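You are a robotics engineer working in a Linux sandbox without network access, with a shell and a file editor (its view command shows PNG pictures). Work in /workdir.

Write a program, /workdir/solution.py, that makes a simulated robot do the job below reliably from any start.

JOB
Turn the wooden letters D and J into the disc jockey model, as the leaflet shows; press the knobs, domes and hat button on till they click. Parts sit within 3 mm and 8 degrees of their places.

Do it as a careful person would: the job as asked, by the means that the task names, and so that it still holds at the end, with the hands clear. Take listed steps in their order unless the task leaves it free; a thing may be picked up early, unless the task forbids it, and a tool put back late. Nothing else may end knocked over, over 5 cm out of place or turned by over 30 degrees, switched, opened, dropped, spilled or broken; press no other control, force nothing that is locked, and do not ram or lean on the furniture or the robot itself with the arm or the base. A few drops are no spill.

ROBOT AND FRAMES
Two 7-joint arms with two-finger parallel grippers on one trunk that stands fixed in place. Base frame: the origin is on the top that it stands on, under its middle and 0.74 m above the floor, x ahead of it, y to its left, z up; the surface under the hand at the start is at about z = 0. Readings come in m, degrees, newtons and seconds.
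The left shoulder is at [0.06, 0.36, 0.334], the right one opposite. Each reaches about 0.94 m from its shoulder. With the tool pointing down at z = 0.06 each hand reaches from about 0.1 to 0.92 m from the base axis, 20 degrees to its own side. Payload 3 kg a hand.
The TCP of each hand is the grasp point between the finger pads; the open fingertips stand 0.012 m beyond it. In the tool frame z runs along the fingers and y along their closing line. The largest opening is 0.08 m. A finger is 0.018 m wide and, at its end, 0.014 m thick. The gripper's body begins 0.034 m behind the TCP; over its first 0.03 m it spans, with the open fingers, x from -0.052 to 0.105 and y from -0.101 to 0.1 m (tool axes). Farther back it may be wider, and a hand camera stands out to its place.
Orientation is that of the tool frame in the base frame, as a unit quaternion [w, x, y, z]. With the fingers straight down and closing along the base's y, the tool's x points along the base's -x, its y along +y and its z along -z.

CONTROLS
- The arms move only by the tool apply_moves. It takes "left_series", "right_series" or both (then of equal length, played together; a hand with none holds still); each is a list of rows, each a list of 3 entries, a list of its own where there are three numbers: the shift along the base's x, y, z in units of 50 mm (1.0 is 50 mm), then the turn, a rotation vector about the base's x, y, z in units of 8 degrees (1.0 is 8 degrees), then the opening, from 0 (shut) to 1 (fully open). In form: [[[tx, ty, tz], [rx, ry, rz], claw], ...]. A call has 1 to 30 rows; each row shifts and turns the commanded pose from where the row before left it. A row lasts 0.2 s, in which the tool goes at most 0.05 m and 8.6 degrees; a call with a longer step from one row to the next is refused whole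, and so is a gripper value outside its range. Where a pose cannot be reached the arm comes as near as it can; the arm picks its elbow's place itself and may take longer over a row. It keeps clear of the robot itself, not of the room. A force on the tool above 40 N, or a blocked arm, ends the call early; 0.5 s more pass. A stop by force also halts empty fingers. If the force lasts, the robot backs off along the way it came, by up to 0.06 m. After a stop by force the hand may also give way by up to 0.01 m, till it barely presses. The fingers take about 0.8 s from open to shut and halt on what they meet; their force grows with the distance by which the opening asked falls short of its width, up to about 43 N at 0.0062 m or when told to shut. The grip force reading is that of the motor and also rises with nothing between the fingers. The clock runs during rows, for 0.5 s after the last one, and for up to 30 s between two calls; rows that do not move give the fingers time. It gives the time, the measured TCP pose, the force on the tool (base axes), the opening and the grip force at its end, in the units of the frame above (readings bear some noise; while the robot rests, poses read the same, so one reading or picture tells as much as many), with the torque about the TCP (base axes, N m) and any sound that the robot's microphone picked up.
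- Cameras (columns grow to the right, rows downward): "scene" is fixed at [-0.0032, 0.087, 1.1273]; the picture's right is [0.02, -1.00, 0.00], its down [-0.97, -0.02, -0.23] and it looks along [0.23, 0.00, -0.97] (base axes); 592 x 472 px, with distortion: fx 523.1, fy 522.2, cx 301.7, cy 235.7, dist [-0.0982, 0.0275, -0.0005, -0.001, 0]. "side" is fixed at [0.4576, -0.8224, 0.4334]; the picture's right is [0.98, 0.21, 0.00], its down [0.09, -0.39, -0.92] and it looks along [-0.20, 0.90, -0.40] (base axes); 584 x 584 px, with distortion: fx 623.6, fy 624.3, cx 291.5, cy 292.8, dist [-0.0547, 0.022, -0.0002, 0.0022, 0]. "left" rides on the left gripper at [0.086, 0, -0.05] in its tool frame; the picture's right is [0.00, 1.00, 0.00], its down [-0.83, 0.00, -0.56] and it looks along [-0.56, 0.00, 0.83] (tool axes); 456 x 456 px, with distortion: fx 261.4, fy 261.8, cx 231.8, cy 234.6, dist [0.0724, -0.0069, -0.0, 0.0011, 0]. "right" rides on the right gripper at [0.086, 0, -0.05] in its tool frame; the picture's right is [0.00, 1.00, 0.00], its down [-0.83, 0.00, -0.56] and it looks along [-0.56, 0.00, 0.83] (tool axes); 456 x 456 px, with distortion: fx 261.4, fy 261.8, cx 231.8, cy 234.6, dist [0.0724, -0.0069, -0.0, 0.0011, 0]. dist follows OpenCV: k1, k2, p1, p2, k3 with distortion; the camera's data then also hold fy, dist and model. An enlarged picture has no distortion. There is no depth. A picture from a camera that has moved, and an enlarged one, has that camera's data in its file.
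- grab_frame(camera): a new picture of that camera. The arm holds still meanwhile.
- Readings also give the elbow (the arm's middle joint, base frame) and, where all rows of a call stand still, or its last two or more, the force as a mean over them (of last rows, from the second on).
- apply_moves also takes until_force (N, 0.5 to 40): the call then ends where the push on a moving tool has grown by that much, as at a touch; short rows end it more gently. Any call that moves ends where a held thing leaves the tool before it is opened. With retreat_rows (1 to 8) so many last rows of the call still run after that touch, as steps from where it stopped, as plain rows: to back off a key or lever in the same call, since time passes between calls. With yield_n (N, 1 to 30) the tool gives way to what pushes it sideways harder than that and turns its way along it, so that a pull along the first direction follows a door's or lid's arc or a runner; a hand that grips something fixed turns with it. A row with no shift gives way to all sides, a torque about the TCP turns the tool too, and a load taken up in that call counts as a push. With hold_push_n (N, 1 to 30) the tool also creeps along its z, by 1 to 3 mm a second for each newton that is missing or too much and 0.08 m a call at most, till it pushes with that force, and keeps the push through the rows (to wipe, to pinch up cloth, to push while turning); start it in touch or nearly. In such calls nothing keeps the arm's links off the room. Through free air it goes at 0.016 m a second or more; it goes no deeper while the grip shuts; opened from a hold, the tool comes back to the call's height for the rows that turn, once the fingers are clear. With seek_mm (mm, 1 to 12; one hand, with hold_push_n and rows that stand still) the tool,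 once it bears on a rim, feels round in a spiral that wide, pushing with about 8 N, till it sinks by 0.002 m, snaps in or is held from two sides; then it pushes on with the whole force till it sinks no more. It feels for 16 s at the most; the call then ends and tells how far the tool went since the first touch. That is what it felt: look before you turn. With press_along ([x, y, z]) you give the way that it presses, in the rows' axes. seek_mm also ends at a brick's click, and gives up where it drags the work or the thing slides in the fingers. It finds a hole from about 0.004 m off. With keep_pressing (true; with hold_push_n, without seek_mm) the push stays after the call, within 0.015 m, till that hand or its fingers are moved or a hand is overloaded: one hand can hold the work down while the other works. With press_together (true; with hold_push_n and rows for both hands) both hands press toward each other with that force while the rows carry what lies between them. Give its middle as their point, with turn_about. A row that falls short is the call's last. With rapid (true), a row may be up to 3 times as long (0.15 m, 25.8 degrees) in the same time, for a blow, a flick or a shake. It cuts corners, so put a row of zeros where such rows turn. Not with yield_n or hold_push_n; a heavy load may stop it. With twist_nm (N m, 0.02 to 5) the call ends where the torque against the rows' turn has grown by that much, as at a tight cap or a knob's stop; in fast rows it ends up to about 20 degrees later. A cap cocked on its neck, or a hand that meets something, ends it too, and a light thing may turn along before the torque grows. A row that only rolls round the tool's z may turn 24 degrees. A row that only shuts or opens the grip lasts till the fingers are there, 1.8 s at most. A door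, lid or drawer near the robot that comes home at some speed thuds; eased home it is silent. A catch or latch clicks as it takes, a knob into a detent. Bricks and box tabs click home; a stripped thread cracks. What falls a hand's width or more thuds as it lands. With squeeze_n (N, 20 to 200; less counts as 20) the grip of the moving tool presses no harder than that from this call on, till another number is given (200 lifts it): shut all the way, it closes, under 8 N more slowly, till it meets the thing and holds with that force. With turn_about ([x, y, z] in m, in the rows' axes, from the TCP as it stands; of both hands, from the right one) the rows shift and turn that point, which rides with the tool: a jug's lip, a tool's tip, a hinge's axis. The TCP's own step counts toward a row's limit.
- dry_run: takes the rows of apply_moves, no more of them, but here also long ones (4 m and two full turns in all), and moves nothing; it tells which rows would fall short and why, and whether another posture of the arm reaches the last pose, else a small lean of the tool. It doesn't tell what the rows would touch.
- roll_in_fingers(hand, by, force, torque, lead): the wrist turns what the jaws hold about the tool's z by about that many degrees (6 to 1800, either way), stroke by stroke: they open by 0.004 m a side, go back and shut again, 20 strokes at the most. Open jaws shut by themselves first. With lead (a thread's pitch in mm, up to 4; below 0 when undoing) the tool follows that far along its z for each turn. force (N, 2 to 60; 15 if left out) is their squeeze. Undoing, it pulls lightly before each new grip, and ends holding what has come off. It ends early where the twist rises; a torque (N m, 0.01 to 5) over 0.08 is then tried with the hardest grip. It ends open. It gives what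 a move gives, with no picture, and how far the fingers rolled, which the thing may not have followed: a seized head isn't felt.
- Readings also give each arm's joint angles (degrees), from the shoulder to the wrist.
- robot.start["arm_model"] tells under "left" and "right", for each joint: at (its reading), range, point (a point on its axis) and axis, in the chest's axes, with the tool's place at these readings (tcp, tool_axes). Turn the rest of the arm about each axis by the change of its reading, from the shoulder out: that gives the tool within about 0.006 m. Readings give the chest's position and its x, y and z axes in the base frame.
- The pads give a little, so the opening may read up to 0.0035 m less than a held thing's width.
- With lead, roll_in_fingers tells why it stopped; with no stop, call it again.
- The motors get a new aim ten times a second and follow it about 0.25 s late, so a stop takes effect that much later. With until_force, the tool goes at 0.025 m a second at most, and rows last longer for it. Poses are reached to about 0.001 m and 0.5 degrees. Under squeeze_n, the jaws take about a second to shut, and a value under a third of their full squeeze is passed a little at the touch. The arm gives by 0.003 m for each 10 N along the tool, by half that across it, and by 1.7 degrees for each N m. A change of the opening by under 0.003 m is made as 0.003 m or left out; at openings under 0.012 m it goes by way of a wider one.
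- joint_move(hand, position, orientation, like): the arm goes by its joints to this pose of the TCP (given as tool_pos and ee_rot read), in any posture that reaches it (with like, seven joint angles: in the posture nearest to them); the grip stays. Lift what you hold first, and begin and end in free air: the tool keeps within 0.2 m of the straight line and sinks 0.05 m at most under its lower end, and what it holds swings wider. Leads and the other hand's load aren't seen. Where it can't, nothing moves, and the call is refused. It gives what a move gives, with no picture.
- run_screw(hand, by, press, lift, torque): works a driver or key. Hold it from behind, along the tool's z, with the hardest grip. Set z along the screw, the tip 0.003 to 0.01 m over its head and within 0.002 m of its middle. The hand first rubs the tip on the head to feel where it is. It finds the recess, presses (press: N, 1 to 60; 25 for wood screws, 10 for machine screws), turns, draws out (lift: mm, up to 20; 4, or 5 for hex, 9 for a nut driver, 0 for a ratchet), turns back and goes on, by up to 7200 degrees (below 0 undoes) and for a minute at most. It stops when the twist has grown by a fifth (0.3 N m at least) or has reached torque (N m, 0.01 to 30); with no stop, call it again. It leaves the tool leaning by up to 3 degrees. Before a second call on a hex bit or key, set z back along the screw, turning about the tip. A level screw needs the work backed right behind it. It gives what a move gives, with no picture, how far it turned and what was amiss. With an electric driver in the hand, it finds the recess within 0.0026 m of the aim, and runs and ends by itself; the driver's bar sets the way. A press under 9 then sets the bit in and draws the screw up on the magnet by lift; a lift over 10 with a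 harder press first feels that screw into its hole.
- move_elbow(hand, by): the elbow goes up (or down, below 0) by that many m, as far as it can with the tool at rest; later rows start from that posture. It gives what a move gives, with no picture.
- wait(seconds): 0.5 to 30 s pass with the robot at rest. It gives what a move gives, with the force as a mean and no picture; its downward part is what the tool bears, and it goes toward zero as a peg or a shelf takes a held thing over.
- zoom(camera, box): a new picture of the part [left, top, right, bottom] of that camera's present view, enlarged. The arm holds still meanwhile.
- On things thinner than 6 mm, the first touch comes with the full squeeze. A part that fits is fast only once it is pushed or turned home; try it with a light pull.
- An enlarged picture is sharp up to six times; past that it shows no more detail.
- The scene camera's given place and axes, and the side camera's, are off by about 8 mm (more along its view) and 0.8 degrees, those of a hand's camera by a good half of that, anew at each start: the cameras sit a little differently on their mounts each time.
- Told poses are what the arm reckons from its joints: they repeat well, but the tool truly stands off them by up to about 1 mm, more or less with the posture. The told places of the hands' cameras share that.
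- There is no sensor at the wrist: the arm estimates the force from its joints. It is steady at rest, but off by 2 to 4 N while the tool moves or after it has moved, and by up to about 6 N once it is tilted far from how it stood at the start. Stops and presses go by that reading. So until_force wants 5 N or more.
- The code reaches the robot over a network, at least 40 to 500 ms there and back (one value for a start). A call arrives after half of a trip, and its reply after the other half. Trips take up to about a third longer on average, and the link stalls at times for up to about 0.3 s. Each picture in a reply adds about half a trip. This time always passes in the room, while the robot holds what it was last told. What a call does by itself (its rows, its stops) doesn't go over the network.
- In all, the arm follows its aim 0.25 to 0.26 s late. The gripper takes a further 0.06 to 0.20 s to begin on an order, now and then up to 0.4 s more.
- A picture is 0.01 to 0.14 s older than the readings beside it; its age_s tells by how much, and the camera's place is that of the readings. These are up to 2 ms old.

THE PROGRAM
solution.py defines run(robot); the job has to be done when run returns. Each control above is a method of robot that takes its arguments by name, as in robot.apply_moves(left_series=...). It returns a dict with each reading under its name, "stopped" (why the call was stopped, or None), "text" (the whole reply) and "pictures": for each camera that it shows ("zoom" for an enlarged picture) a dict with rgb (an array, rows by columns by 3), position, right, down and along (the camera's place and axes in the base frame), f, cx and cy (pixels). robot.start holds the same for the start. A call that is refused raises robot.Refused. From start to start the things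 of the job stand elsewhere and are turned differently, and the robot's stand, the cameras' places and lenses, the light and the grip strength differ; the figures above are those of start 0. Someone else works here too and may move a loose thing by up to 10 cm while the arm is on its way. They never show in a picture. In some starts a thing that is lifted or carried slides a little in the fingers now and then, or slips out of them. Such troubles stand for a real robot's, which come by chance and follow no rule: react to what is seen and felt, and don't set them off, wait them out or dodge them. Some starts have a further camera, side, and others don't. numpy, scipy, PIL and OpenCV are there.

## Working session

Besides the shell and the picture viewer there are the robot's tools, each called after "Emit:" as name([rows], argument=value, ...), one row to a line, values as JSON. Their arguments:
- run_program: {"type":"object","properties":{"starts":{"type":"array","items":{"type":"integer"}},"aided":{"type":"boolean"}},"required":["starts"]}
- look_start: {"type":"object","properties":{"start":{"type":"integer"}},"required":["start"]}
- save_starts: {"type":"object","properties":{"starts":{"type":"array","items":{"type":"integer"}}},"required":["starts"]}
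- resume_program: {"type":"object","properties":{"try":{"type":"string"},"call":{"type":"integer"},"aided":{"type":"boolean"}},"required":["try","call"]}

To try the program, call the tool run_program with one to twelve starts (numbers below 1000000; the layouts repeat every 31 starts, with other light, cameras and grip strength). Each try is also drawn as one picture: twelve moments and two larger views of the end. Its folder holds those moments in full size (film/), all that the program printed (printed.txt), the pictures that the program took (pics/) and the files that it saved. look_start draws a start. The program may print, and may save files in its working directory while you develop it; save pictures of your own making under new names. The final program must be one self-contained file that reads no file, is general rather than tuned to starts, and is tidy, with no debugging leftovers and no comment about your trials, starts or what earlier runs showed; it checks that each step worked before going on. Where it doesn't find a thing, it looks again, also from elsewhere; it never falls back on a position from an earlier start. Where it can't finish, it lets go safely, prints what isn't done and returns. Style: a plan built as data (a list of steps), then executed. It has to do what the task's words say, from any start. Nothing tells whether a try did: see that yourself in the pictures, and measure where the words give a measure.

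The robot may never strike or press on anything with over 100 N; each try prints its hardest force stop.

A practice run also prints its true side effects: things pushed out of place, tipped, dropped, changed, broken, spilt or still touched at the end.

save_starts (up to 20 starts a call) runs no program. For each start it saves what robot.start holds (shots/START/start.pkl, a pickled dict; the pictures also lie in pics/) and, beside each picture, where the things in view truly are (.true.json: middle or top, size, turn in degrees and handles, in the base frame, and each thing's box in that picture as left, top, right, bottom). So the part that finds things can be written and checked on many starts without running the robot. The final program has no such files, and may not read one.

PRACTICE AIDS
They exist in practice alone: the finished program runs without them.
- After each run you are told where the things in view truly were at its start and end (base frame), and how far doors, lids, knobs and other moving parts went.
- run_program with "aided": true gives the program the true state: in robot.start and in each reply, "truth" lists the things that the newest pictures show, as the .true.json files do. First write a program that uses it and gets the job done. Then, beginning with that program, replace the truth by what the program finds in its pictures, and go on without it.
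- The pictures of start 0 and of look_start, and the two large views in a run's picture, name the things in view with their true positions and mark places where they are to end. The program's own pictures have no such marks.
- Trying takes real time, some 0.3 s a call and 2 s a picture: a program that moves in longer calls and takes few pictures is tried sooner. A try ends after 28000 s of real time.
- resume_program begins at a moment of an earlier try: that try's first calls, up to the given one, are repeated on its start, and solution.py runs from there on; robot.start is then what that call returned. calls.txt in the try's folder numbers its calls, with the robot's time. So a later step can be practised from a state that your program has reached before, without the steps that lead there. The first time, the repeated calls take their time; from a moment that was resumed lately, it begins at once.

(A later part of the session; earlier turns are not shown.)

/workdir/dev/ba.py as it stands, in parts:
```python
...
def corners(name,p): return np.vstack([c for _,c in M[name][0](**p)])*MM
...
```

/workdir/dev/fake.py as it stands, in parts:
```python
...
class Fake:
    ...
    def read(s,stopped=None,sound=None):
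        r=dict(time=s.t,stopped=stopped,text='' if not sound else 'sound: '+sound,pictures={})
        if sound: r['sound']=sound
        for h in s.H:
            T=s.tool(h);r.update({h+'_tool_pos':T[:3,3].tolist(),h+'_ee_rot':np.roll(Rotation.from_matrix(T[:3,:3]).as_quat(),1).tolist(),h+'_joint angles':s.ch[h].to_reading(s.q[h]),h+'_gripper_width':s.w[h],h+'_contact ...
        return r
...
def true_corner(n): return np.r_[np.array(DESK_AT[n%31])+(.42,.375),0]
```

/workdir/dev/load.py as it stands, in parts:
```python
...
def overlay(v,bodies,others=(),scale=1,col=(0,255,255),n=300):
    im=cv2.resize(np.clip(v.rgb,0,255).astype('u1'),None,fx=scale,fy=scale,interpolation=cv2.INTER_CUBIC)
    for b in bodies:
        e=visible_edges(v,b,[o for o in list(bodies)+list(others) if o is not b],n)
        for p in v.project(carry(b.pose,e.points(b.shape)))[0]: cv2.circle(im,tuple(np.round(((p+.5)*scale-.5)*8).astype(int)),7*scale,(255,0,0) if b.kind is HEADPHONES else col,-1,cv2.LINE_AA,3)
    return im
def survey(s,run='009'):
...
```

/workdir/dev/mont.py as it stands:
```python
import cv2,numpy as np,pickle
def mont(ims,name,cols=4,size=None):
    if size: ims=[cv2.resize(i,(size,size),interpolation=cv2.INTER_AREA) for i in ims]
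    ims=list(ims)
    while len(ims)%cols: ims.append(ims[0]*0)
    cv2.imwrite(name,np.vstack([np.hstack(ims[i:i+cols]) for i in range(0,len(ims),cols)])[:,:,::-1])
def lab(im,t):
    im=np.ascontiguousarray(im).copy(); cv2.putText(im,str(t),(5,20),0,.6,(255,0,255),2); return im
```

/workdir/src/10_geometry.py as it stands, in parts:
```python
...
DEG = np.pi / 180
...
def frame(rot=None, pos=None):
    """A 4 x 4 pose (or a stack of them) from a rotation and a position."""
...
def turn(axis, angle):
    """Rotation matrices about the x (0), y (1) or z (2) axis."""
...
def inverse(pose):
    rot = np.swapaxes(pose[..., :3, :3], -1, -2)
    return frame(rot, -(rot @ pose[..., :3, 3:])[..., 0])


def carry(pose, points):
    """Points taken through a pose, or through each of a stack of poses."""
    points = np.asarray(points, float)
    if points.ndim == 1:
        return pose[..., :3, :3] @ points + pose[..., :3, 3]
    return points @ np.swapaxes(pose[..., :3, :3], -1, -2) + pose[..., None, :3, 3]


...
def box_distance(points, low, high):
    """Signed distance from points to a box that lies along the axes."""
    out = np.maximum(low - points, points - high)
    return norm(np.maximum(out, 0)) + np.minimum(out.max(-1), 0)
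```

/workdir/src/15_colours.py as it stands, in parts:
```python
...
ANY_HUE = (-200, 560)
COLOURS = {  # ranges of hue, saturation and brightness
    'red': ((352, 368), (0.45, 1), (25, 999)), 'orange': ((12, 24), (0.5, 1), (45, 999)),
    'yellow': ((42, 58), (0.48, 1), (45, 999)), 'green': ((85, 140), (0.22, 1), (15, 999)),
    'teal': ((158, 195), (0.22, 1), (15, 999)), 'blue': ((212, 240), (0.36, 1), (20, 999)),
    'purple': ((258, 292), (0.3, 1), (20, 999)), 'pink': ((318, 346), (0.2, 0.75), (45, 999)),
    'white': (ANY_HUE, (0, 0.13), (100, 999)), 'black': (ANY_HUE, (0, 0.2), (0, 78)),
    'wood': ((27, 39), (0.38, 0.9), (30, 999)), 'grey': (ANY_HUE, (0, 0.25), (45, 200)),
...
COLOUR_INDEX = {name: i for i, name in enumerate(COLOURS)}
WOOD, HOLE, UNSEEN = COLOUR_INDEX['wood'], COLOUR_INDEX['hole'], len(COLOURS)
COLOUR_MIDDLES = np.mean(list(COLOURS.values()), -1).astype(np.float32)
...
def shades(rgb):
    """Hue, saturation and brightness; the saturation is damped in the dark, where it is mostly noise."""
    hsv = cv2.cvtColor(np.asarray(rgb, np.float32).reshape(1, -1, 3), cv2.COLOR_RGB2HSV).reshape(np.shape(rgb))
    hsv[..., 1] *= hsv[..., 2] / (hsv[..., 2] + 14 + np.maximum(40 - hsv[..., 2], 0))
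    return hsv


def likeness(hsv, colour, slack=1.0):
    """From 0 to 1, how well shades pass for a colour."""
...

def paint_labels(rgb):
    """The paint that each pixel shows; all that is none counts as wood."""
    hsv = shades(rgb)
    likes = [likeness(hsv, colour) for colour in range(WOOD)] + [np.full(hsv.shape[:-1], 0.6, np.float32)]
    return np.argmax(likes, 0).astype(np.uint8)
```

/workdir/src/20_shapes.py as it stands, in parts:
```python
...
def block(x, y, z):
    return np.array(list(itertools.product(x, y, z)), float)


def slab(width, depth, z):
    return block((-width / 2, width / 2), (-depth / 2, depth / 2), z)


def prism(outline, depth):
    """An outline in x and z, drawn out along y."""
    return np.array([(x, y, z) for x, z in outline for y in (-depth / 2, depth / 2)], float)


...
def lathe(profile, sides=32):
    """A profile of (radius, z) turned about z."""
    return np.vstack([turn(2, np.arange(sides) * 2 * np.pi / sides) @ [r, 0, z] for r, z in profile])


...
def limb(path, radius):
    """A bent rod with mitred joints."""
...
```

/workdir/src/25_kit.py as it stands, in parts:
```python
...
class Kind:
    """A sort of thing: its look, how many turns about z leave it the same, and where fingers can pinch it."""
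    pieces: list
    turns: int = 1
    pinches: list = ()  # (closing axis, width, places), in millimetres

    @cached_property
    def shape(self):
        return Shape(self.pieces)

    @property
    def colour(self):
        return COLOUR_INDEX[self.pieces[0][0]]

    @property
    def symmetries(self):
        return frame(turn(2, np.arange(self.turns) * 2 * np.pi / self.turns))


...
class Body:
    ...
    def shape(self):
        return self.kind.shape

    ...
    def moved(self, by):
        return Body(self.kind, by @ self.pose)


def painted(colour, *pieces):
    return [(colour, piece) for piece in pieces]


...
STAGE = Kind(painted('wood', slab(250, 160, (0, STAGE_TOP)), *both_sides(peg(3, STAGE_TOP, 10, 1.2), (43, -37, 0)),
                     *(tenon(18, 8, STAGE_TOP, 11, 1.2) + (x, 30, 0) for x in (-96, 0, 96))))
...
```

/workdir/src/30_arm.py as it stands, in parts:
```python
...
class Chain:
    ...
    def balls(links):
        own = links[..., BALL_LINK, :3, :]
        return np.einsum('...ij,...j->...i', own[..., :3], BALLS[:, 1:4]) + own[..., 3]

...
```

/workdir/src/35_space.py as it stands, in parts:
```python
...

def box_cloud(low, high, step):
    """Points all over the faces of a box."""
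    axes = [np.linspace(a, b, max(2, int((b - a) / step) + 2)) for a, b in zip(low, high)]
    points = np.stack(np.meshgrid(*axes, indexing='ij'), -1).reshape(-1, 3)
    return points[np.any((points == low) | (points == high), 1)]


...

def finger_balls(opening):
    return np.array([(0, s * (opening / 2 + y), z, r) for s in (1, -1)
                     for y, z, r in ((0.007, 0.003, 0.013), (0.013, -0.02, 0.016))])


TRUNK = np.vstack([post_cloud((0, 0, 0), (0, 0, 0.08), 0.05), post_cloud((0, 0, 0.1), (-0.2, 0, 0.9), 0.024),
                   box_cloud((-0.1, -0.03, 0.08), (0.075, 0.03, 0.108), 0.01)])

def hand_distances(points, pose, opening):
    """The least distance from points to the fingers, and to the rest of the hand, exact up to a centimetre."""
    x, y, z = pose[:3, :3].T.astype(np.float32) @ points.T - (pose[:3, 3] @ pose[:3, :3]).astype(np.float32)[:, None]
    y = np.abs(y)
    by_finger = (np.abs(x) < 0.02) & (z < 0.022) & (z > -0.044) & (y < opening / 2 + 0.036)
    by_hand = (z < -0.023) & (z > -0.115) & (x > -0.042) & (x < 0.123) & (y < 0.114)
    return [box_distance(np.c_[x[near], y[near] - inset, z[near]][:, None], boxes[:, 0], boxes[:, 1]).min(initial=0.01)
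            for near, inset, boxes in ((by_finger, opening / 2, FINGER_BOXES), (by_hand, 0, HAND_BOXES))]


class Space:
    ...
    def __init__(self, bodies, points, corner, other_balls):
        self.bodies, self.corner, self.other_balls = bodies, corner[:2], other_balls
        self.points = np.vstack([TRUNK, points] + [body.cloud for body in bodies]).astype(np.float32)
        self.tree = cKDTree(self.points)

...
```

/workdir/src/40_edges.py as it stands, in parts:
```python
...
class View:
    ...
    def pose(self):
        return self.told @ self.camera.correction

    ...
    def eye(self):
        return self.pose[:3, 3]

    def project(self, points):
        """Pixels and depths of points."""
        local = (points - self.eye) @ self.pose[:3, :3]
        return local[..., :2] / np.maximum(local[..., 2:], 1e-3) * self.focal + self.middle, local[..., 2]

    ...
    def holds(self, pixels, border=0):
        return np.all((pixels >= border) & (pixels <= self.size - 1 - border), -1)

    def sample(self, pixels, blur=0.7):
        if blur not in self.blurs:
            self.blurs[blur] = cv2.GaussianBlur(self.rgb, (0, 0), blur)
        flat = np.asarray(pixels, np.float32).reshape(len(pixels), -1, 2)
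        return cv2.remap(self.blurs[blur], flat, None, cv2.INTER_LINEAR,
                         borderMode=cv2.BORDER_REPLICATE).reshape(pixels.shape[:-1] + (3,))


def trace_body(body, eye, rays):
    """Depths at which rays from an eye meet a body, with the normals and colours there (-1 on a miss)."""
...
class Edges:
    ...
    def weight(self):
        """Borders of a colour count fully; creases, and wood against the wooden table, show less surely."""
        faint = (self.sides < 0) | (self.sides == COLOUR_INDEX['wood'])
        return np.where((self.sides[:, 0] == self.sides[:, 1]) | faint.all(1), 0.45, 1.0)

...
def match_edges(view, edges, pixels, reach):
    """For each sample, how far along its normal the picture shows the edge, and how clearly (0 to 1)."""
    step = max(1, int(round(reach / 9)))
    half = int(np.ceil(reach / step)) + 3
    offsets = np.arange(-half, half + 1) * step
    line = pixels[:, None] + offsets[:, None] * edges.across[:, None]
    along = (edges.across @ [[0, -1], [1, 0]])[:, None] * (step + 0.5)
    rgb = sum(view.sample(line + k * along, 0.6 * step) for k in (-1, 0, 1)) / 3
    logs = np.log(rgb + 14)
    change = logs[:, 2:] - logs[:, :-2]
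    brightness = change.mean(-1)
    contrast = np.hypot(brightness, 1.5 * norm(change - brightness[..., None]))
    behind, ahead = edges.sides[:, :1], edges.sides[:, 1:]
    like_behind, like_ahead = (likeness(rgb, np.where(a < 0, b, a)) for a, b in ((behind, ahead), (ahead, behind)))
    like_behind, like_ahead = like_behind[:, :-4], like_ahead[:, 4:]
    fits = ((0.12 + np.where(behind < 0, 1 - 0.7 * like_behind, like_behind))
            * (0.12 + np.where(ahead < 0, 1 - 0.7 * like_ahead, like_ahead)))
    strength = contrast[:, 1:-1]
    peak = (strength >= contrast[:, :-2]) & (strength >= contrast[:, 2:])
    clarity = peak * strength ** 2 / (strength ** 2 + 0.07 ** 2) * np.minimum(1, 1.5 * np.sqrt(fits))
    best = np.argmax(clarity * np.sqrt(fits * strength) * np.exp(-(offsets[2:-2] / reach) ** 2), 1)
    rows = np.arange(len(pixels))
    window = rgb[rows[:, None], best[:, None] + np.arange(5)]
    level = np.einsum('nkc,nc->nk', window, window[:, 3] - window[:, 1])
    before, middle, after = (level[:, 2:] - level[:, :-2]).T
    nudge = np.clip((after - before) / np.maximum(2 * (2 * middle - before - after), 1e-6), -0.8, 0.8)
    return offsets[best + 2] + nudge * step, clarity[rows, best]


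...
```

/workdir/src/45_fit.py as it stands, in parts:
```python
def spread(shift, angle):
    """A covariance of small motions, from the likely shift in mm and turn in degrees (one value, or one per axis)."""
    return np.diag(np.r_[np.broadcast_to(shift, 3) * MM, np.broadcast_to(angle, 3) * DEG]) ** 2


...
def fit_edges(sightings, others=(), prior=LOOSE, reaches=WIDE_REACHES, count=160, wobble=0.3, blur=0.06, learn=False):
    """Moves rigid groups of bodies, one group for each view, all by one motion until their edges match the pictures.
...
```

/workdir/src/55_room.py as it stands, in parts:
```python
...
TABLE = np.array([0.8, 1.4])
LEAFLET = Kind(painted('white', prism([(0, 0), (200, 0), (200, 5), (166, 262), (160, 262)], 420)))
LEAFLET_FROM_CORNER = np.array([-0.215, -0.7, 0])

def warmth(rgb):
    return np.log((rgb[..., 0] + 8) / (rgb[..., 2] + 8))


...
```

View /workdir/tmp/a.png

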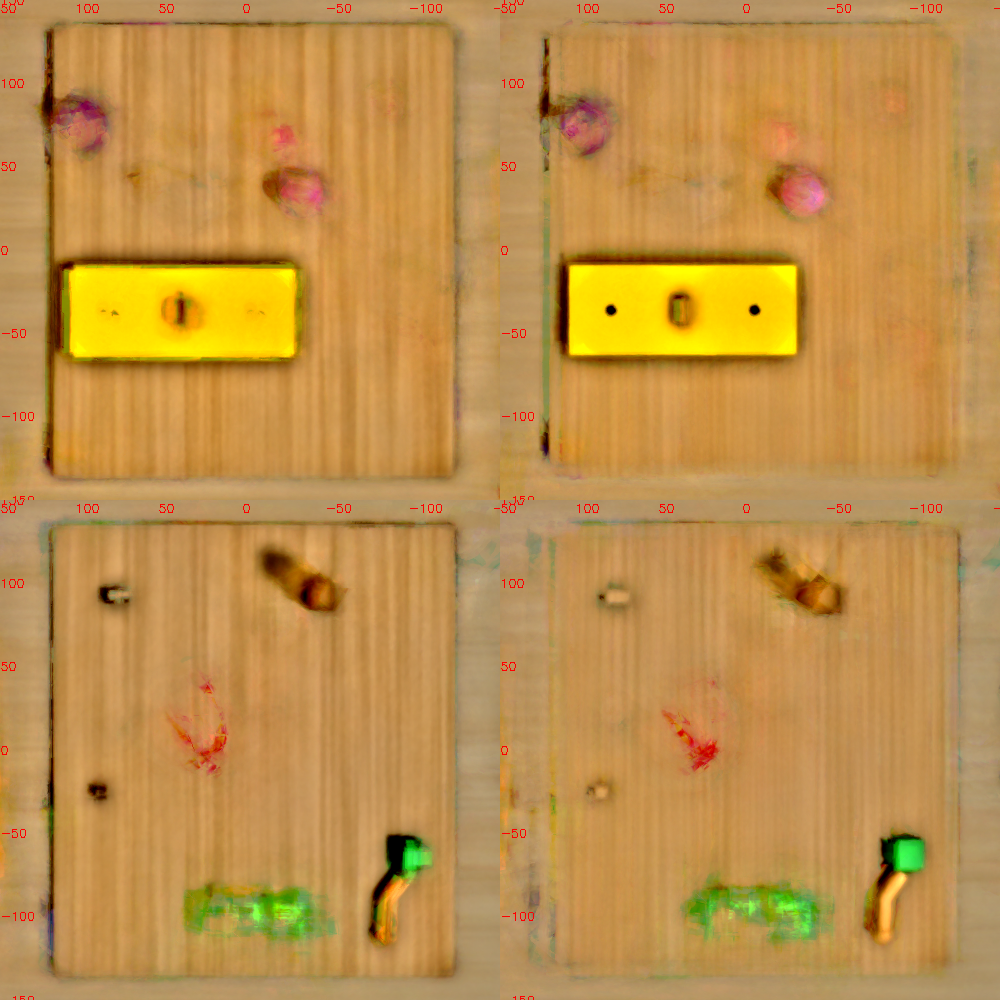

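```bash
cd /workdir; cat > tmp/s8.py <<'E'
import sys;sys.path.insert(0,'dev')
from load import *
from fake import true_corner
ims=[]
for s,ks in eval(sys.argv[1]):
    d=survey(s);b=Body(LEAFLET,frame(pos=true_corner(s)+LEAFLET_FROM_CORNER))
    for k in ks:
        V=d['views'][4*k:4*k+4]
        t=[]
        for v in V:
            try: t.append(overlay(v,[b],n=400))
            except Exception as e: t.append(v.raw)
        ims.append(cv2.resize(np.vstack([np.hstack([t[0],t[2]]),np.hstack([t[1],t[3]])]),(640,640),interpolation=cv2.INTER_AREA))
    F=d['first'][3:]
    for v in F: ims.append(cv2.resize(overlay(v,[b]),(640,640)))
mont(ims,'tmp/a.png',3)
E
python tmp/s8.py "[(0,(1,6)),(7,(2,6))]"
```

```text
(no output)
```

View /workdir/tmp/a.png

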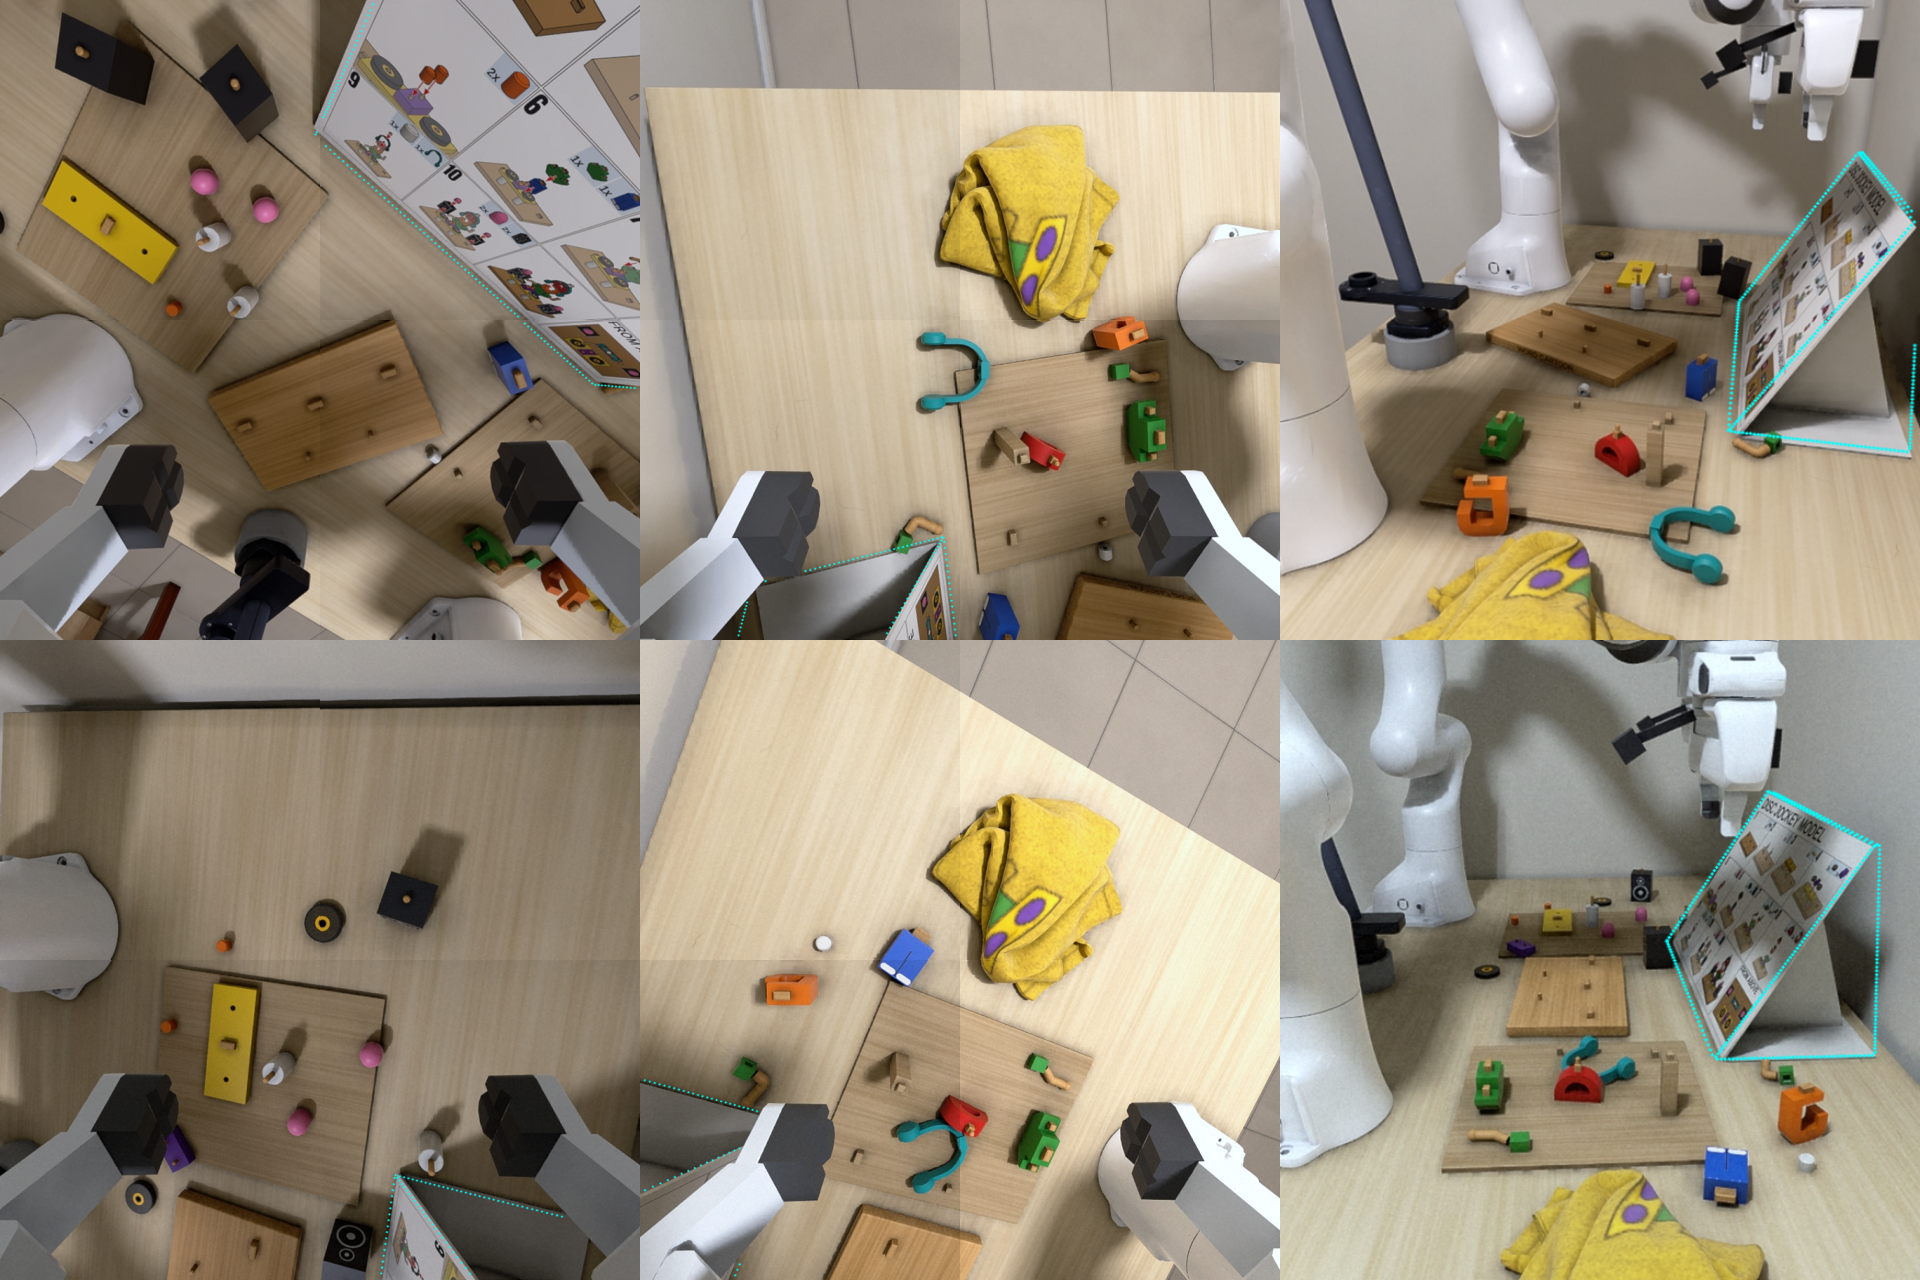

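```bash
cd /workdir; python - <<'E'
import re
p='src/15_colours.py';s=open(p).read()
s=s.replace("""'white': (ANY_HUE, (0, 0.13), (100, 999)), 'black': (ANY_HUE, (0, 0.2), (0, 78)),""","""'white': (ANY_HUE, (0, 0.14), (100, 999)), 'black': (ANY_HUE, (0, 0.24), (0, 76)),""")
s=s.replace("WOOD, HOLE, UNSEEN = COLOUR_INDEX['wood'], COLOUR_INDEX['hole'], len(COLOURS)","WHITE, BLACK, WOOD, GREY, HOLE, BACKDROP, UNSEEN = range(COLOUR_INDEX['white'], len(COLOURS) + 2)")
s=s[:s.index("def paint_labels")]+'''def paint_labels(rgb, window):
    """The paint that each pixel shows; all that is none counts as wood.

    White and black are judged against the surroundings within a window of so many pixels.
    """
    hsv = shades(rgb)
    levels = np.clip(hsv * [0, 255, 1], 1, 255).astype(np.uint8)
    around = cv2.medianBlur(levels, min(int(window), 254) | 1).astype(np.float32)
    relative = hsv * np.clip(np.float32([1, 0.3 * 255, 140]) / around, np.float32([1, 0.65, 0.7]), np.float32([1, 2, 1.6]))
    likes = [likeness(hsv, colour) for colour in range(WHITE)] + [likeness(relative, WHITE)]
    relative[..., 1] = hsv[..., 1]
    likes += [likeness(relative, BLACK), np.full(hsv.shape[:-1], 0.6, np.float32)]
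    return np.argmax(likes, 0).astype(np.uint8)


'''
open(p,'w').write(s)
p='src/40_edges.py';s=open(p).read()
s=s.replace("like_behind, like_ahead = (likeness(rgb, np.where(a < 0, b, a)) for a, b in ((behind, ahead), (ahead, behind)))","hsv = shades(rgb)\n    like_behind, like_ahead = (likeness(hsv, np.where(a < 0, b, a), 2.0) for a, b in ((behind, ahead), (ahead, behind)))")
s=s.replace("self.sides == COLOUR_INDEX['wood']","self.sides == WOOD")
s=s.replace('''    def project(self, points):
        """Pixels and depths''','''    @cached_property
    def labels(self):
        return paint_labels(cv2.GaussianBlur(self.rgb, (0, 0), 0.8), 0.14 * self.focal[0] / self.eye[2])

    def project(self, points):
        """Pixels and depths''')
open(p,'w').write(s)
p='src/35_space.py';s=open(p).read()
a=s.index("def box_cloud");b=s.index("def finger_balls");s=s[:a]+s[b:]
a=s.index("TRUNK = np");b=s.index("def hand_distances");s=s[:a]+s[b:]
s=s.replace("np.vstack([TRUNK, points]","np.vstack([points]")
open(p,'w').write(s)
p='src/55_room.py';s=open(p).read()
a=s.index("LEAFLET = ");b=s.index("def warmth")
s=s[:a]+'''TRUNK = Kind(painted('black', lathe([(50, 0), (50, 80)]), block((-100, 75), (-30, 30), (80, 108)),
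                     *limb([(0, 0, 100), (-200, 0, 900)], 24)))
LEAFLET = Kind(painted('white', block((0, 200), (-210, 210), (0, 4)), prism([(0, 4), (5, 4), (165, 259), (161, 262)], 420),
                       prism([(130, 200), (180, 4), (190, 4), (136, 208)], 330)))
LEAFLET_FROM_CORNER = np.array([-0.211, -0.7, 0])
BOARD = Kind(painted('wood', slab(270, 240, (0, 6))))
PEG_BOARD = Kind(BOARD.pieces + painted('wood', *(slab(width, depth, (6, top)) + (x, y, 0) for x, y, width, depth, top in (
    (92, -43, 15, 15, 76), (92, -43, 7, 7, 86), (92, 79, 8, 14, 16), (-25, 89, 7, 7, 16), (-62, -96, 7, 7, 16)))))
MAP_STEP = 0.003


'''+s[b:]+'''

def table_map(corner, z):
    """Points MAP_STEP apart over a square that holds the table's working part, at a height."""
    steps = np.arange(-0.72, 0.72, MAP_STEP)
    return np.stack(np.meshgrid(steps + 0.35, steps + corner[1] - TABLE[1] / 2, [z], indexing='ij'), -1)[:, :, 0]


def warmth_slopes(views, points):
    """How the wood's warmth changes along x and y on a map, averaged over the views."""
    total, count = np.zeros(points.shape[:2] + (2,), np.float32), np.full(points.shape[:2], 0.3)
    for view in views:
        pixels, depth = view.project(points)
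        seen = view.holds(pixels) & (depth > 0)
        seen[seen] = (view.labels[tuple(pixels[seen].astype(int).T[::-1])] == WOOD)
        seen = ndimage.binary_erosion(seen, iterations=2)
        total += np.clip(np.stack(np.gradient(warmth(view.sample(pixels, 1.5))), -1), -0.04, 0.04) * seen[..., None]
        count += seen
    return cv2.GaussianBlur(total / count[..., None], (0, 0), 0.8)


def find_slab(views, corner, kind, yaws, taken=()):
    """The best place for a wooden slab, darker than the table, that doesn't lie across the bodies taken."""
    low, high = kind.shape.corners[:8].min(0), kind.shape.corners[:8].max(0)
    points = table_map(corner, high[2])
    slopes, middle = warmth_slopes(views, points), (len(points) - 1) / 2
    sides = np.round((high - low)[:2] / MAP_STEP / 2).astype(int)
    free = (points[..., 0] > 0) & (points[..., 0] < corner[0])
    for body in taken:
        local = carry(inverse(body.pose), points)[..., :2]
        free &= box_distance(local, body.shape.low[:2], body.shape.high[:2]) > 0.8 * high[:2].min()
    best = (-1, None)
    for yaw in yaws:
        warp = cv2.getRotationMatrix2D((middle, middle), -yaw, 1)
        turned, allowed, places = (cv2.warpAffine(np.float32(layer), warp, free.shape)
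                                   for layer in (slopes @ turn(2, yaw * DEG)[:2, :2], free, points))
        score = 0
        for axis in (0, 1):
            rise = ndimage.uniform_filter1d(turned[..., axis], 2 * sides[1 - axis], 1 - axis)
            score += sum(np.sqrt(np.maximum(side * np.roll(rise, side * sides[axis], axis), 0)) for side in (1, -1))
        spot = np.unravel_index(np.argmax(score * (allowed == 1)), score.shape)
        if score[spot] > best[0]:
            best = (score[spot], frame(turn(2, yaw * DEG), [*places[spot][:2], 0]))
    return Body(kind, best[1])
'''
open(p,'w').write(s)
E
cat > src/57_hull.py <<'E'

# ----------------------------------------------------------------------------
# Finding painted things
# ----------------------------------------------------------------------------

class Sight:
    """A view read for paints, with what is known already screened out."""
    STRIDE = 3

    def __init__(self, view, bodies, corner):
        self.view = view
        columns, rows = (np.arange(1, size + 1, self.STRIDE) for size in view.size)
        rays = view.rays(np.stack(np.meshgrid(columns, rows), -1).reshape(-1, 2))
        cover, colour = np.full(len(rays), np.inf), np.full(len(rays), UNSEEN)
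        for body in bodies + view.riders:
            depth, _, colours = trace_body(body, view.eye, rays)
            colour = np.where(depth < cover, colours if body.kind.pinches or body.kind.colour == WOOD else BACKDROP, colour)
            cover = np.minimum(cover, depth)
        for centre, radius in zip(view.balls[:, :3] - view.eye, view.balls[:, 3]):
            along = rays @ centre / np.sum(rays ** 2, 1)
            hit = (along > 0) & (centre @ centre - along * (rays @ centre) < (radius + 0.012) ** 2)
            colour[hit], cover[hit] = BACKDROP, np.minimum(cover[hit], along[hit] - radius / 2)
        ground = corner - view.eye + rays * view.eye[2] / np.minimum(rays[:, 2:], -1e-3)
        colour[np.isinf(cover) & np.any((ground[:, :2] < 0.005) | (ground[:, :2] > TABLE - 0.005), 1)] = BACKDROP
        cover, colour = (ndimage.minimum_filter(layer.reshape(len(rows), -1), 3).repeat(self.STRIDE, 0).repeat(
            self.STRIDE, 1)[:view.size[1], :view.size[0]] for layer in (cover, colour))
        self.cover, self.labels = cover, view.labels.copy()
        self.labels[(view.labels == colour) & (colour != WOOD)] = UNSEEN
        self.labels[(colour == BACKDROP) & np.isin(view.labels, (WHITE, BLACK))] = BACKDROP

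    def labels_at(self, points):
        pixels, depth = self.view.project(points)
        inside = self.view.holds(pixels) & (depth > 0.03)
        x, y = np.round(pixels[inside]).astype(int).T
        labels = np.full(len(points), UNSEEN)
        labels[inside] = np.where(depth[inside] < self.cover[y, x], self.labels[y, x], UNSEEN)
        return labels


@dataclass(eq=False)
class Blob:
    """A lump of space that shows one paint from every side."""
    colour: int
    points: np.ndarray
    volume: float

    @property
    def centre(self):
        return self.points.mean(0)


def find_blobs(sights, low, high, step):
    grid = np.stack(np.meshgrid(*(np.arange(a + step / 2, b, step) for a, b in zip(low, high)), indexing='ij'), -1)
    points = grid.reshape(-1, 3)
    votes = np.zeros((len(points), UNSEEN + 1), np.uint8)
    for sight in sights:
        alive = np.nonzero(votes[:, WOOD] < 3)[0]
        votes[alive, sight.labels_at(points[alive])] += 1
    paint, count = votes[:, :WOOD].argmax(1), votes[:, :WOOD].max(1)
    against = votes[:, WOOD] + votes[:, BACKDROP] * (paint < WHITE)
    solid = (count >= 2) & (against <= count // 3) & (2 * count >= votes[:, :WOOD].sum(1))
    blobs = []
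    for colour in np.unique(paint[solid]):
        lumps, number = ndimage.label((solid & (paint == colour)).reshape(grid.shape[:3]), np.ones((3, 3, 3)))
        for index, box in enumerate(ndimage.find_objects(lumps), 1):
            inside = grid[box][lumps[box] == index]
            blobs.append(Blob(colour, inside, len(inside) * step ** 3))
    return sorted(blobs, key=lambda blob: -blob.volume)
E
cat > tmp/s9.py <<'E'
import sys;sys.path.insert(0,'dev')
from load import *
import time
CN=list(COLOURS)
for s in eval(sys.argv[1]):
    d=survey(s);c=d['corner'];V=d['views'];t=time.time()
    [v.labels for v in V];t1=time.time()
    st=find_slab(V,c,STAGE,range(0,180,2));b1=find_slab(V,c,BOARD,range(-20,21),[st]);b2=find_slab(V,c,BOARD,range(-20,21),[st,b1]);t2=time.time()
    yaw=lambda b:round(np.arctan2(b.pose[1,0],b.pose[0,0])/DEG,1)
    print(s,[(b.pose[:2,3].round(3).tolist(),float(yaw(b))) for b in (st,b1,b2)])
    lf=Body(LEAFLET,frame(pos=c+LEAFLET_FROM_CORNER));out=[]
    for b,pr,re in ((lf,spread((15,15,.1),(.01,.01,3)),(20,12,6,3,2)),(st,spread((4,4,.1),(.01,.01,2)),(5,3,2)),(b1,spread((4,4,.1),(.01,.01,1)),(4,3,2)),(b2,spread((4,4,.1),(.01,.01,1)),(4,3,2))):
        f=fit_edges([(v,[b]) for v in V],prior=pr,reaches=re,wobble=.5,blur=.5,count=400);b=b.moved(f.motion);out.append(b);print('   ',b.pose[:2,3],yaw(b),round(f.share,2),end='')
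    t3=time.time();print()
    S=[Sight(v,out+[Body(TRUNK,np.eye(4))],out[0].pose[:3,3]-LEAFLET_FROM_CORNER) for v in V];t4=time.time()
    B=find_blobs(S,(0,c[1]-1.4,0),(c[0],c[1],.08),.004)
    print('   times',np.diff([t,t1,t2,t3,t4,time.time()]).round(1))
    for col in range(WOOD): print('   ',CN[col],' '.join('%.1f@(%d,%d,%d)'%(b.volume*1e6,*(b.centre*1000)) for b in B if b.colour==col and b.volume>.2e-6))
E
python tmp/s9.py "(0,19,8,22,3,7)"
```

```text
0 [([0.226, 0.089], 154.0), ([0.293, 0.366], 0.0), ([0.291, -0.197], -1.0)]
    [0.465 0.081] 0.0 0.82    [0.224 0.085] 154.2 0.53    [0.29  0.364] 0.1 0.56    [ 0.29  -0.199] -0.0 0.78
   times [1.8 3.  0.6 1.8 2.9]
    red 38.5@(338,-216,24)
    orange 68.2@(235,-339,27) 3.6@(391,568,11) 2.6@(218,302,15) 0.6@(491,26,60) 0.5@(238,-311,59)
    yellow 1724.0@(318,-473,35) 285.6@(259,403,32) 3.4@(164,525,9) 2.2@(34,500,9)
    green 58.9@(210,-218,27) 7.3@(504,-144,13) 7.0@(353,-437,41) 5.8@(228,-291,17) 0.7@(488,28,51) 0.4@(217,-179,54)
    teal 41.6@(428,-324,15) 2.4@(418,-315,69)
    blue 53.6@(413,-29,25)
    purple 34.7@(522,420,15) 6.6@(327,-443,52) 3.2@(343,-401,36)
    pink 10.9@(356,345,19) 10.6@(374,281,19) 0.4@(490,-35,54) 0.3@(505,116,77)
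    white 17.4@(282,242,27) 15.0@(320,303,35) 8.8@(52,-269,12) 3.1@(287,-341,7) 2.8@(264,-65,7) 2.0@(232,-454,7) 2.0@(375,-411,6) 1.7@(60,270,8) 1.5@(258,-364,7) 0.5@(60,-453,7) 0.4@(322,319,14) 0.3@(277,-362,43) 0.3@(295,-361,3) 0.3@(390,-329,11)
    black 173.3@(442,349,37) 142.6@(392,458,41) 22.0@(47,502,16) 9.1@(170,520,8) 0.5@(146,532,4) 0.5@(456,-353,5) 0.3@(189,533,57)
19 [([0.336, -0.192], 20.0), ([0.341, 0.114], 0.0), ([0.341, -0.447], 0.0)]
    [ 0.514 -0.17 ] -0.0 0.91    [ 0.334 -0.195] 19.4 0.71    [0.34  0.112] -0.3 0.68    [ 0.34  -0.448] 0.0 0.78
   times [1.7 3.4 0.6 1.6 2.8]
    red 41.2@(364,-420,25) 0.6@(548,-222,69) 0.4@(365,88,12) 0.3@(333,-43,4) 0.3@(380,92,12)
    orange 59.2@(466,-416,34) 3.4@(411,140,16) 3.3@(229,92,16) 0.6@(542,-221,57)
    yellow 1666.2@(366,-720,34) 290.1@(306,153,32) 3.8@(528,251,10) 3.0@(522,142,8) 1.1@(350,-601,47) 1.1@(348,124,74) 0.7@(520,-332,46) 0.6@(524,-313,44) 0.5@(243,-450,48) 0.3@(522,-297,40) 0.3@(530,-200,39)
    green 65.7@(240,-456,30) 11.3@(403,-684,44) 7.2@(277,-541,18) 6.7@(466,-353,17) 0.8@(537,-224,51)
    teal 62.8@(359,-599,28) 0.3@(371,-625,73) 0.3@(538,-330,53) 0.3@(538,-312,53)
    blue 52.2@(552,-503,26)
    purple 44.9@(239,285,18) 11.5@(376,-693,51) 3.9@(392,-650,35) 0.4@(524,-318,38)
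    pink 10.9@(341,-47,13) 10.3@(373,80,20) 0.4@(539,-355,54) 0.3@(554,-130,76) 0.3@(540,-287,57) 0.3@(542,-195,56)
    white 24.8@(364,148,29) 14.0@(415,-50,22) 9.5@(379,-586,12) 6.0@(48,-270,7) 3.7@(59,-450,8) 3.6@(363,-364,17) 3.1@(279,-703,8) 1.6@(356,-600,62) 1.0@(374,-600,31) 0.6@(326,-583,29) 0.6@(380,-596,52) 0.4@(332,-597,4) 0.4@(428,-663,4) 0.3@(423,-663,17)
    black 141.2@(422,217,41) 119.2@(438,26,39) 6.6@(526,249,6) 4.5@(510,142,6) 1.4@(554,-484,18) 0.9@(349,-614,13) 0.7@(573,-481,8) 0.4@(365,-621,34)
8 [([0.319, 0.251], 92.0), ([0.358, -0.066], 1.0), ([0.341, 0.513], 0.0)]
    [0.522 0.228] -0.1 0.79    [0.318 0.254] 92.1 0.55    [ 0.358 -0.068] 0.7 0.66    [0.341 0.51 ] -0.1 0.67
   times [1.7 3.  0.5 1.6 2.8]
    red 35.7@(298,-31,24) 0.7@(555,174,70)
    orange 71.7@(186,152,29) 2.9@(432,497,15) 2.0@(429,427,14) 0.5@(289,-11,18) 0.5@(548,170,65) 0.3@(536,174,74) 0.3@(548,178,62)
    yellow 1870.8@(366,-320,35) 282.7@(306,551,32) 4.7@(196,340,11) 3.6@(410,619,18) 1.9@(348,522,73) 1.3@(532,67,38) 0.5@(351,558,77) 0.4@(349,577,74) 0.3@(538,196,38) 0.3@(529,57,26)
    green 60.8@(259,-76,28) 7.6@(100,127,14) 7.4@(140,-101,11) 7.3@(402,-288,42) 0.6@(544,174,52) 0.6@(398,-297,5) 0.5@(410,-270,61)
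    teal 60.9@(379,-218,31) 0.4@(546,86,52) 0.3@(345,-209,64) 0.3@(344,-201,63)
    blue 68.6@(530,-97,20)
    purple 40.3@(192,631,16) 11.0@(374,-295,48) 2.8@(391,-255,32) 0.4@(380,-259,74) 0.3@(532,75,32)
    pink 10.6@(283,415,20) 10.1@(373,478,19) 0.5@(561,265,76) 0.4@(546,112,53) 0.3@(546,200,57) 0.3@(547,41,54)
    white 19.0@(371,537,29) 8.5@(398,685,21) 6.8@(502,-97,22) 5.7@(232,203,9) 5.6@(424,-257,10) 3.3@(280,-303,10) 2.8@(332,56,10) 1.3@(335,-200,5) 1.0@(64,449,4) 0.8@(410,-207,12) 0.7@(293,-272,44) 0.6@(351,-211,8) 0.5@(379,-194,4) 0.4@(228,163,4) 0.3@(235,155,16) 0.3@(346,-203,37) 0.3@(404,-211,73) 0.3@(68,266,12) 0.3@(404,-259,64) 0.3@(416,-232,4)
    black 150.1@(566,528,35) 129.3@(263,703,33) 19.3@(198,341,11) 12.8@(409,620,19) 0.7@(408,637,56) 0.5@(510,-79,4) 0.4@(227,722,18) 0.4@(254,-59,20)
22 [([0.354, -0.168], 92.0), ([0.341, 0.114], 0.0), ([0.341, -0.45], 0.0)]
    [ 0.512 -0.155] 3.1 0.8    [ 0.354 -0.17 ] 90.6 0.6    [0.34  0.112] -0.4 0.68    [ 0.342 -0.45 ] 0.3 0.64
   times [1.7 3.2 0.6 1.6 2.8]
    red 35.8@(339,-404,23) 0.6@(549,-205,70)
    orange 60.8@(546,-455,26) 4.0@(471,262,10) 2.7@(190,-32,8) 1.0@(542,-206,59)
    yellow 1767.7@(366,-722,34) 300.0@(307,153,33) 4.9@(305,294,13) 3.6@(418,316,13) 0.7@(529,-297,40) 0.4@(530,-313,42) 0.4@(529,-283,42)
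    green 72.8@(233,-486,27) 6.7@(299,-338,16) 6.7@(403,-690,39) 6.2@(278,-542,16) 2.0@(263,-505,71) 1.0@(536,-205,51)
    teal 33.6@(375,-508,18)
    blue 59.5@(227,-339,31)
    purple 38.5@(407,198,22) 7.1@(377,-695,50) 2.8@(393,-654,36) 0.4@(531,-301,36)
    pink 12.0@(374,80,21) 11.5@(450,123,20) 0.4@(549,-113,76) 0.3@(539,-179,56)
    white 24.8@(392,134,30) 18.1@(207,-93,22) 8.1@(58,-452,12) 3.5@(474,-276,8) 1.9@(336,-302,3) 1.8@(301,21,72) 1.7@(61,-269,5) 1.7@(425,-662,6) 1.3@(282,-705,6) 0.6@(270,-285,6) 0.3@(354,-606,42)
    black 149.7@(201,307,35) 146.7@(311,8,40) 93.2@(299,523,22) 30.7@(417,316,19) 27.5@(306,293,14) 1.5@(312,-41,11) 1.0@(389,509,52) 0.8@(240,-320,10) 0.6@(196,509,51) 0.4@(407,506,58) 0.4@(225,311,8) 0.4@(414,-505,12) 0.3@(221,509,52) 0.3@(424,318,33) 0.3@(490,510,50) 0.3@(103,510,51) 0.3@(187,506,59) 0.3@(306,296,10) 0.3@(310,-37,40) 0.3@(340,510,50) 0.3@(472,-265,4)
3 [([0.338, 0.041], 98.0), ([0.341, -0.249], 0.0), ([0.341, 0.312], 0.0)]
    [0.499 0.007] 0.1 0.84    [0.336 0.035] 96.5 0.44    [ 0.341 -0.25 ] 0.1 0.85    [0.34 0.31] -0.0 0.82
   times [1.7 3.1 0.6 1.5 2.7]
    red 40.7@(354,-221,24) 0.7@(533,-44,71) 0.3@(426,-437,7)
    orange 80.3@(422,-419,22) 3.4@(410,355,16) 3.2@(222,420,16) 3.1@(415,-442,59) 0.3@(526,-43,56)
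    yellow 1832.7@(365,-521,35) 292.0@(307,351,32) 2.4@(563,381,11) 1.9@(307,272,71) 1.7@(191,136,10)
    green 66.0@(238,-208,26) 13.8@(405,-486,43) 6.5@(278,-343,17) 6.0@(421,-260,18) 0.6@(522,-46,49) 0.5@(238,-212,66)
    teal 44.5@(548,-320,12)
    blue 50.4@(205,-47,23)
    purple 36.3@(392,512,14) 7.0@(377,-494,50) 4.0@(394,-451,39) 0.9@(390,-484,8)
    pink 11.5@(413,409,20) 11.5@(405,301,20) 0.6@(539,44,76)
    white 22.0@(331,502,25) 13.1@(360,268,35) 10.2@(252,-5,11) 4.0@(67,-451,20) 3.6@(66,451,15) 3.5@(436,-463,9) 3.0@(456,-97,7) 1.5@(431,-466,28) 1.3@(281,-505,6) 0.6@(334,-391,9) 0.3@(298,168,2) 0.3@(298,173,38) 0.3@(364,282,13) 0.3@(213,-62,4) 0.3@(221,-45,4) 0.3@(524,319,14)
    black 212.7@(544,328,32) 106.7@(309,217,42) 18.5@(192,136,11) 0.6@(530,-339,11) 0.3@(545,-347,4)
7 [([0.332, -0.071], 88.0), ([0.341, -0.351], 0.0), ([0.338, 0.213], 0.0)]
    [ 0.514 -0.07 ] 0.0 0.81    [ 0.33  -0.075] 88.0 0.42    [ 0.342 -0.35 ] 0.2 0.71    [0.338 0.211] -0.0 0.75
   times [1.7 3.5 0.6 1.6 2.9]
    red 38.1@(337,-355,25) 0.7@(548,-121,70)
    orange 46.0@(561,-431,23) 3.6@(220,260,16) 2.9@(280,363,8) 0.6@(541,-121,59)
    yellow 1775.4@(366,-622,34) 269.4@(305,250,30) 4.0@(345,222,66) 3.3@(396,403,11) 2.8@(193,21,8) 0.3@(527,-212,32)
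    green 62.8@(242,-355,27) 6.3@(579,-330,10) 6.1@(278,-442,16) 5.7@(404,-589,40) 0.8@(537,-121,52)
    teal 39.9@(352,-305,18) 1.7@(352,-318,68)
    blue 71.2@(467,-503,23)
    purple 37.6@(244,105,21) 6.0@(377,-594,51) 3.1@(393,-553,34) 0.4@(260,124,49)
    pink 11.6@(467,270,20) 9.9@(398,178,18) 0.6@(554,-33,76)
    white 20.0@(371,240,27) 14.7@(539,179,28) 13.8@(427,-553,26) 4.4@(280,-603,10) 3.3@(475,-482,22) 2.4@(551,-482,10) 2.3@(61,-269,9) 1.7@(457,-487,50) 1.3@(242,-88,4) 1.1@(61,454,11) 0.7@(336,-488,5) 0.4@(213,-752,5) 0.3@(446,-507,3)
    black 145.7@(484,432,35) 136.9@(473,44,33) 27.3@(395,404,19) 8.8@(195,21,7) 0.8@(328,-338,16) 0.5@(347,-344,18) 0.4@(387,403,31) 0.4@(509,132,56) 0.3@(339,-326,12) 0.3@(402,402,28) 0.3@(496,-488,5) 0.3@(326,-301,11) 0.3@(539,196,5)
```

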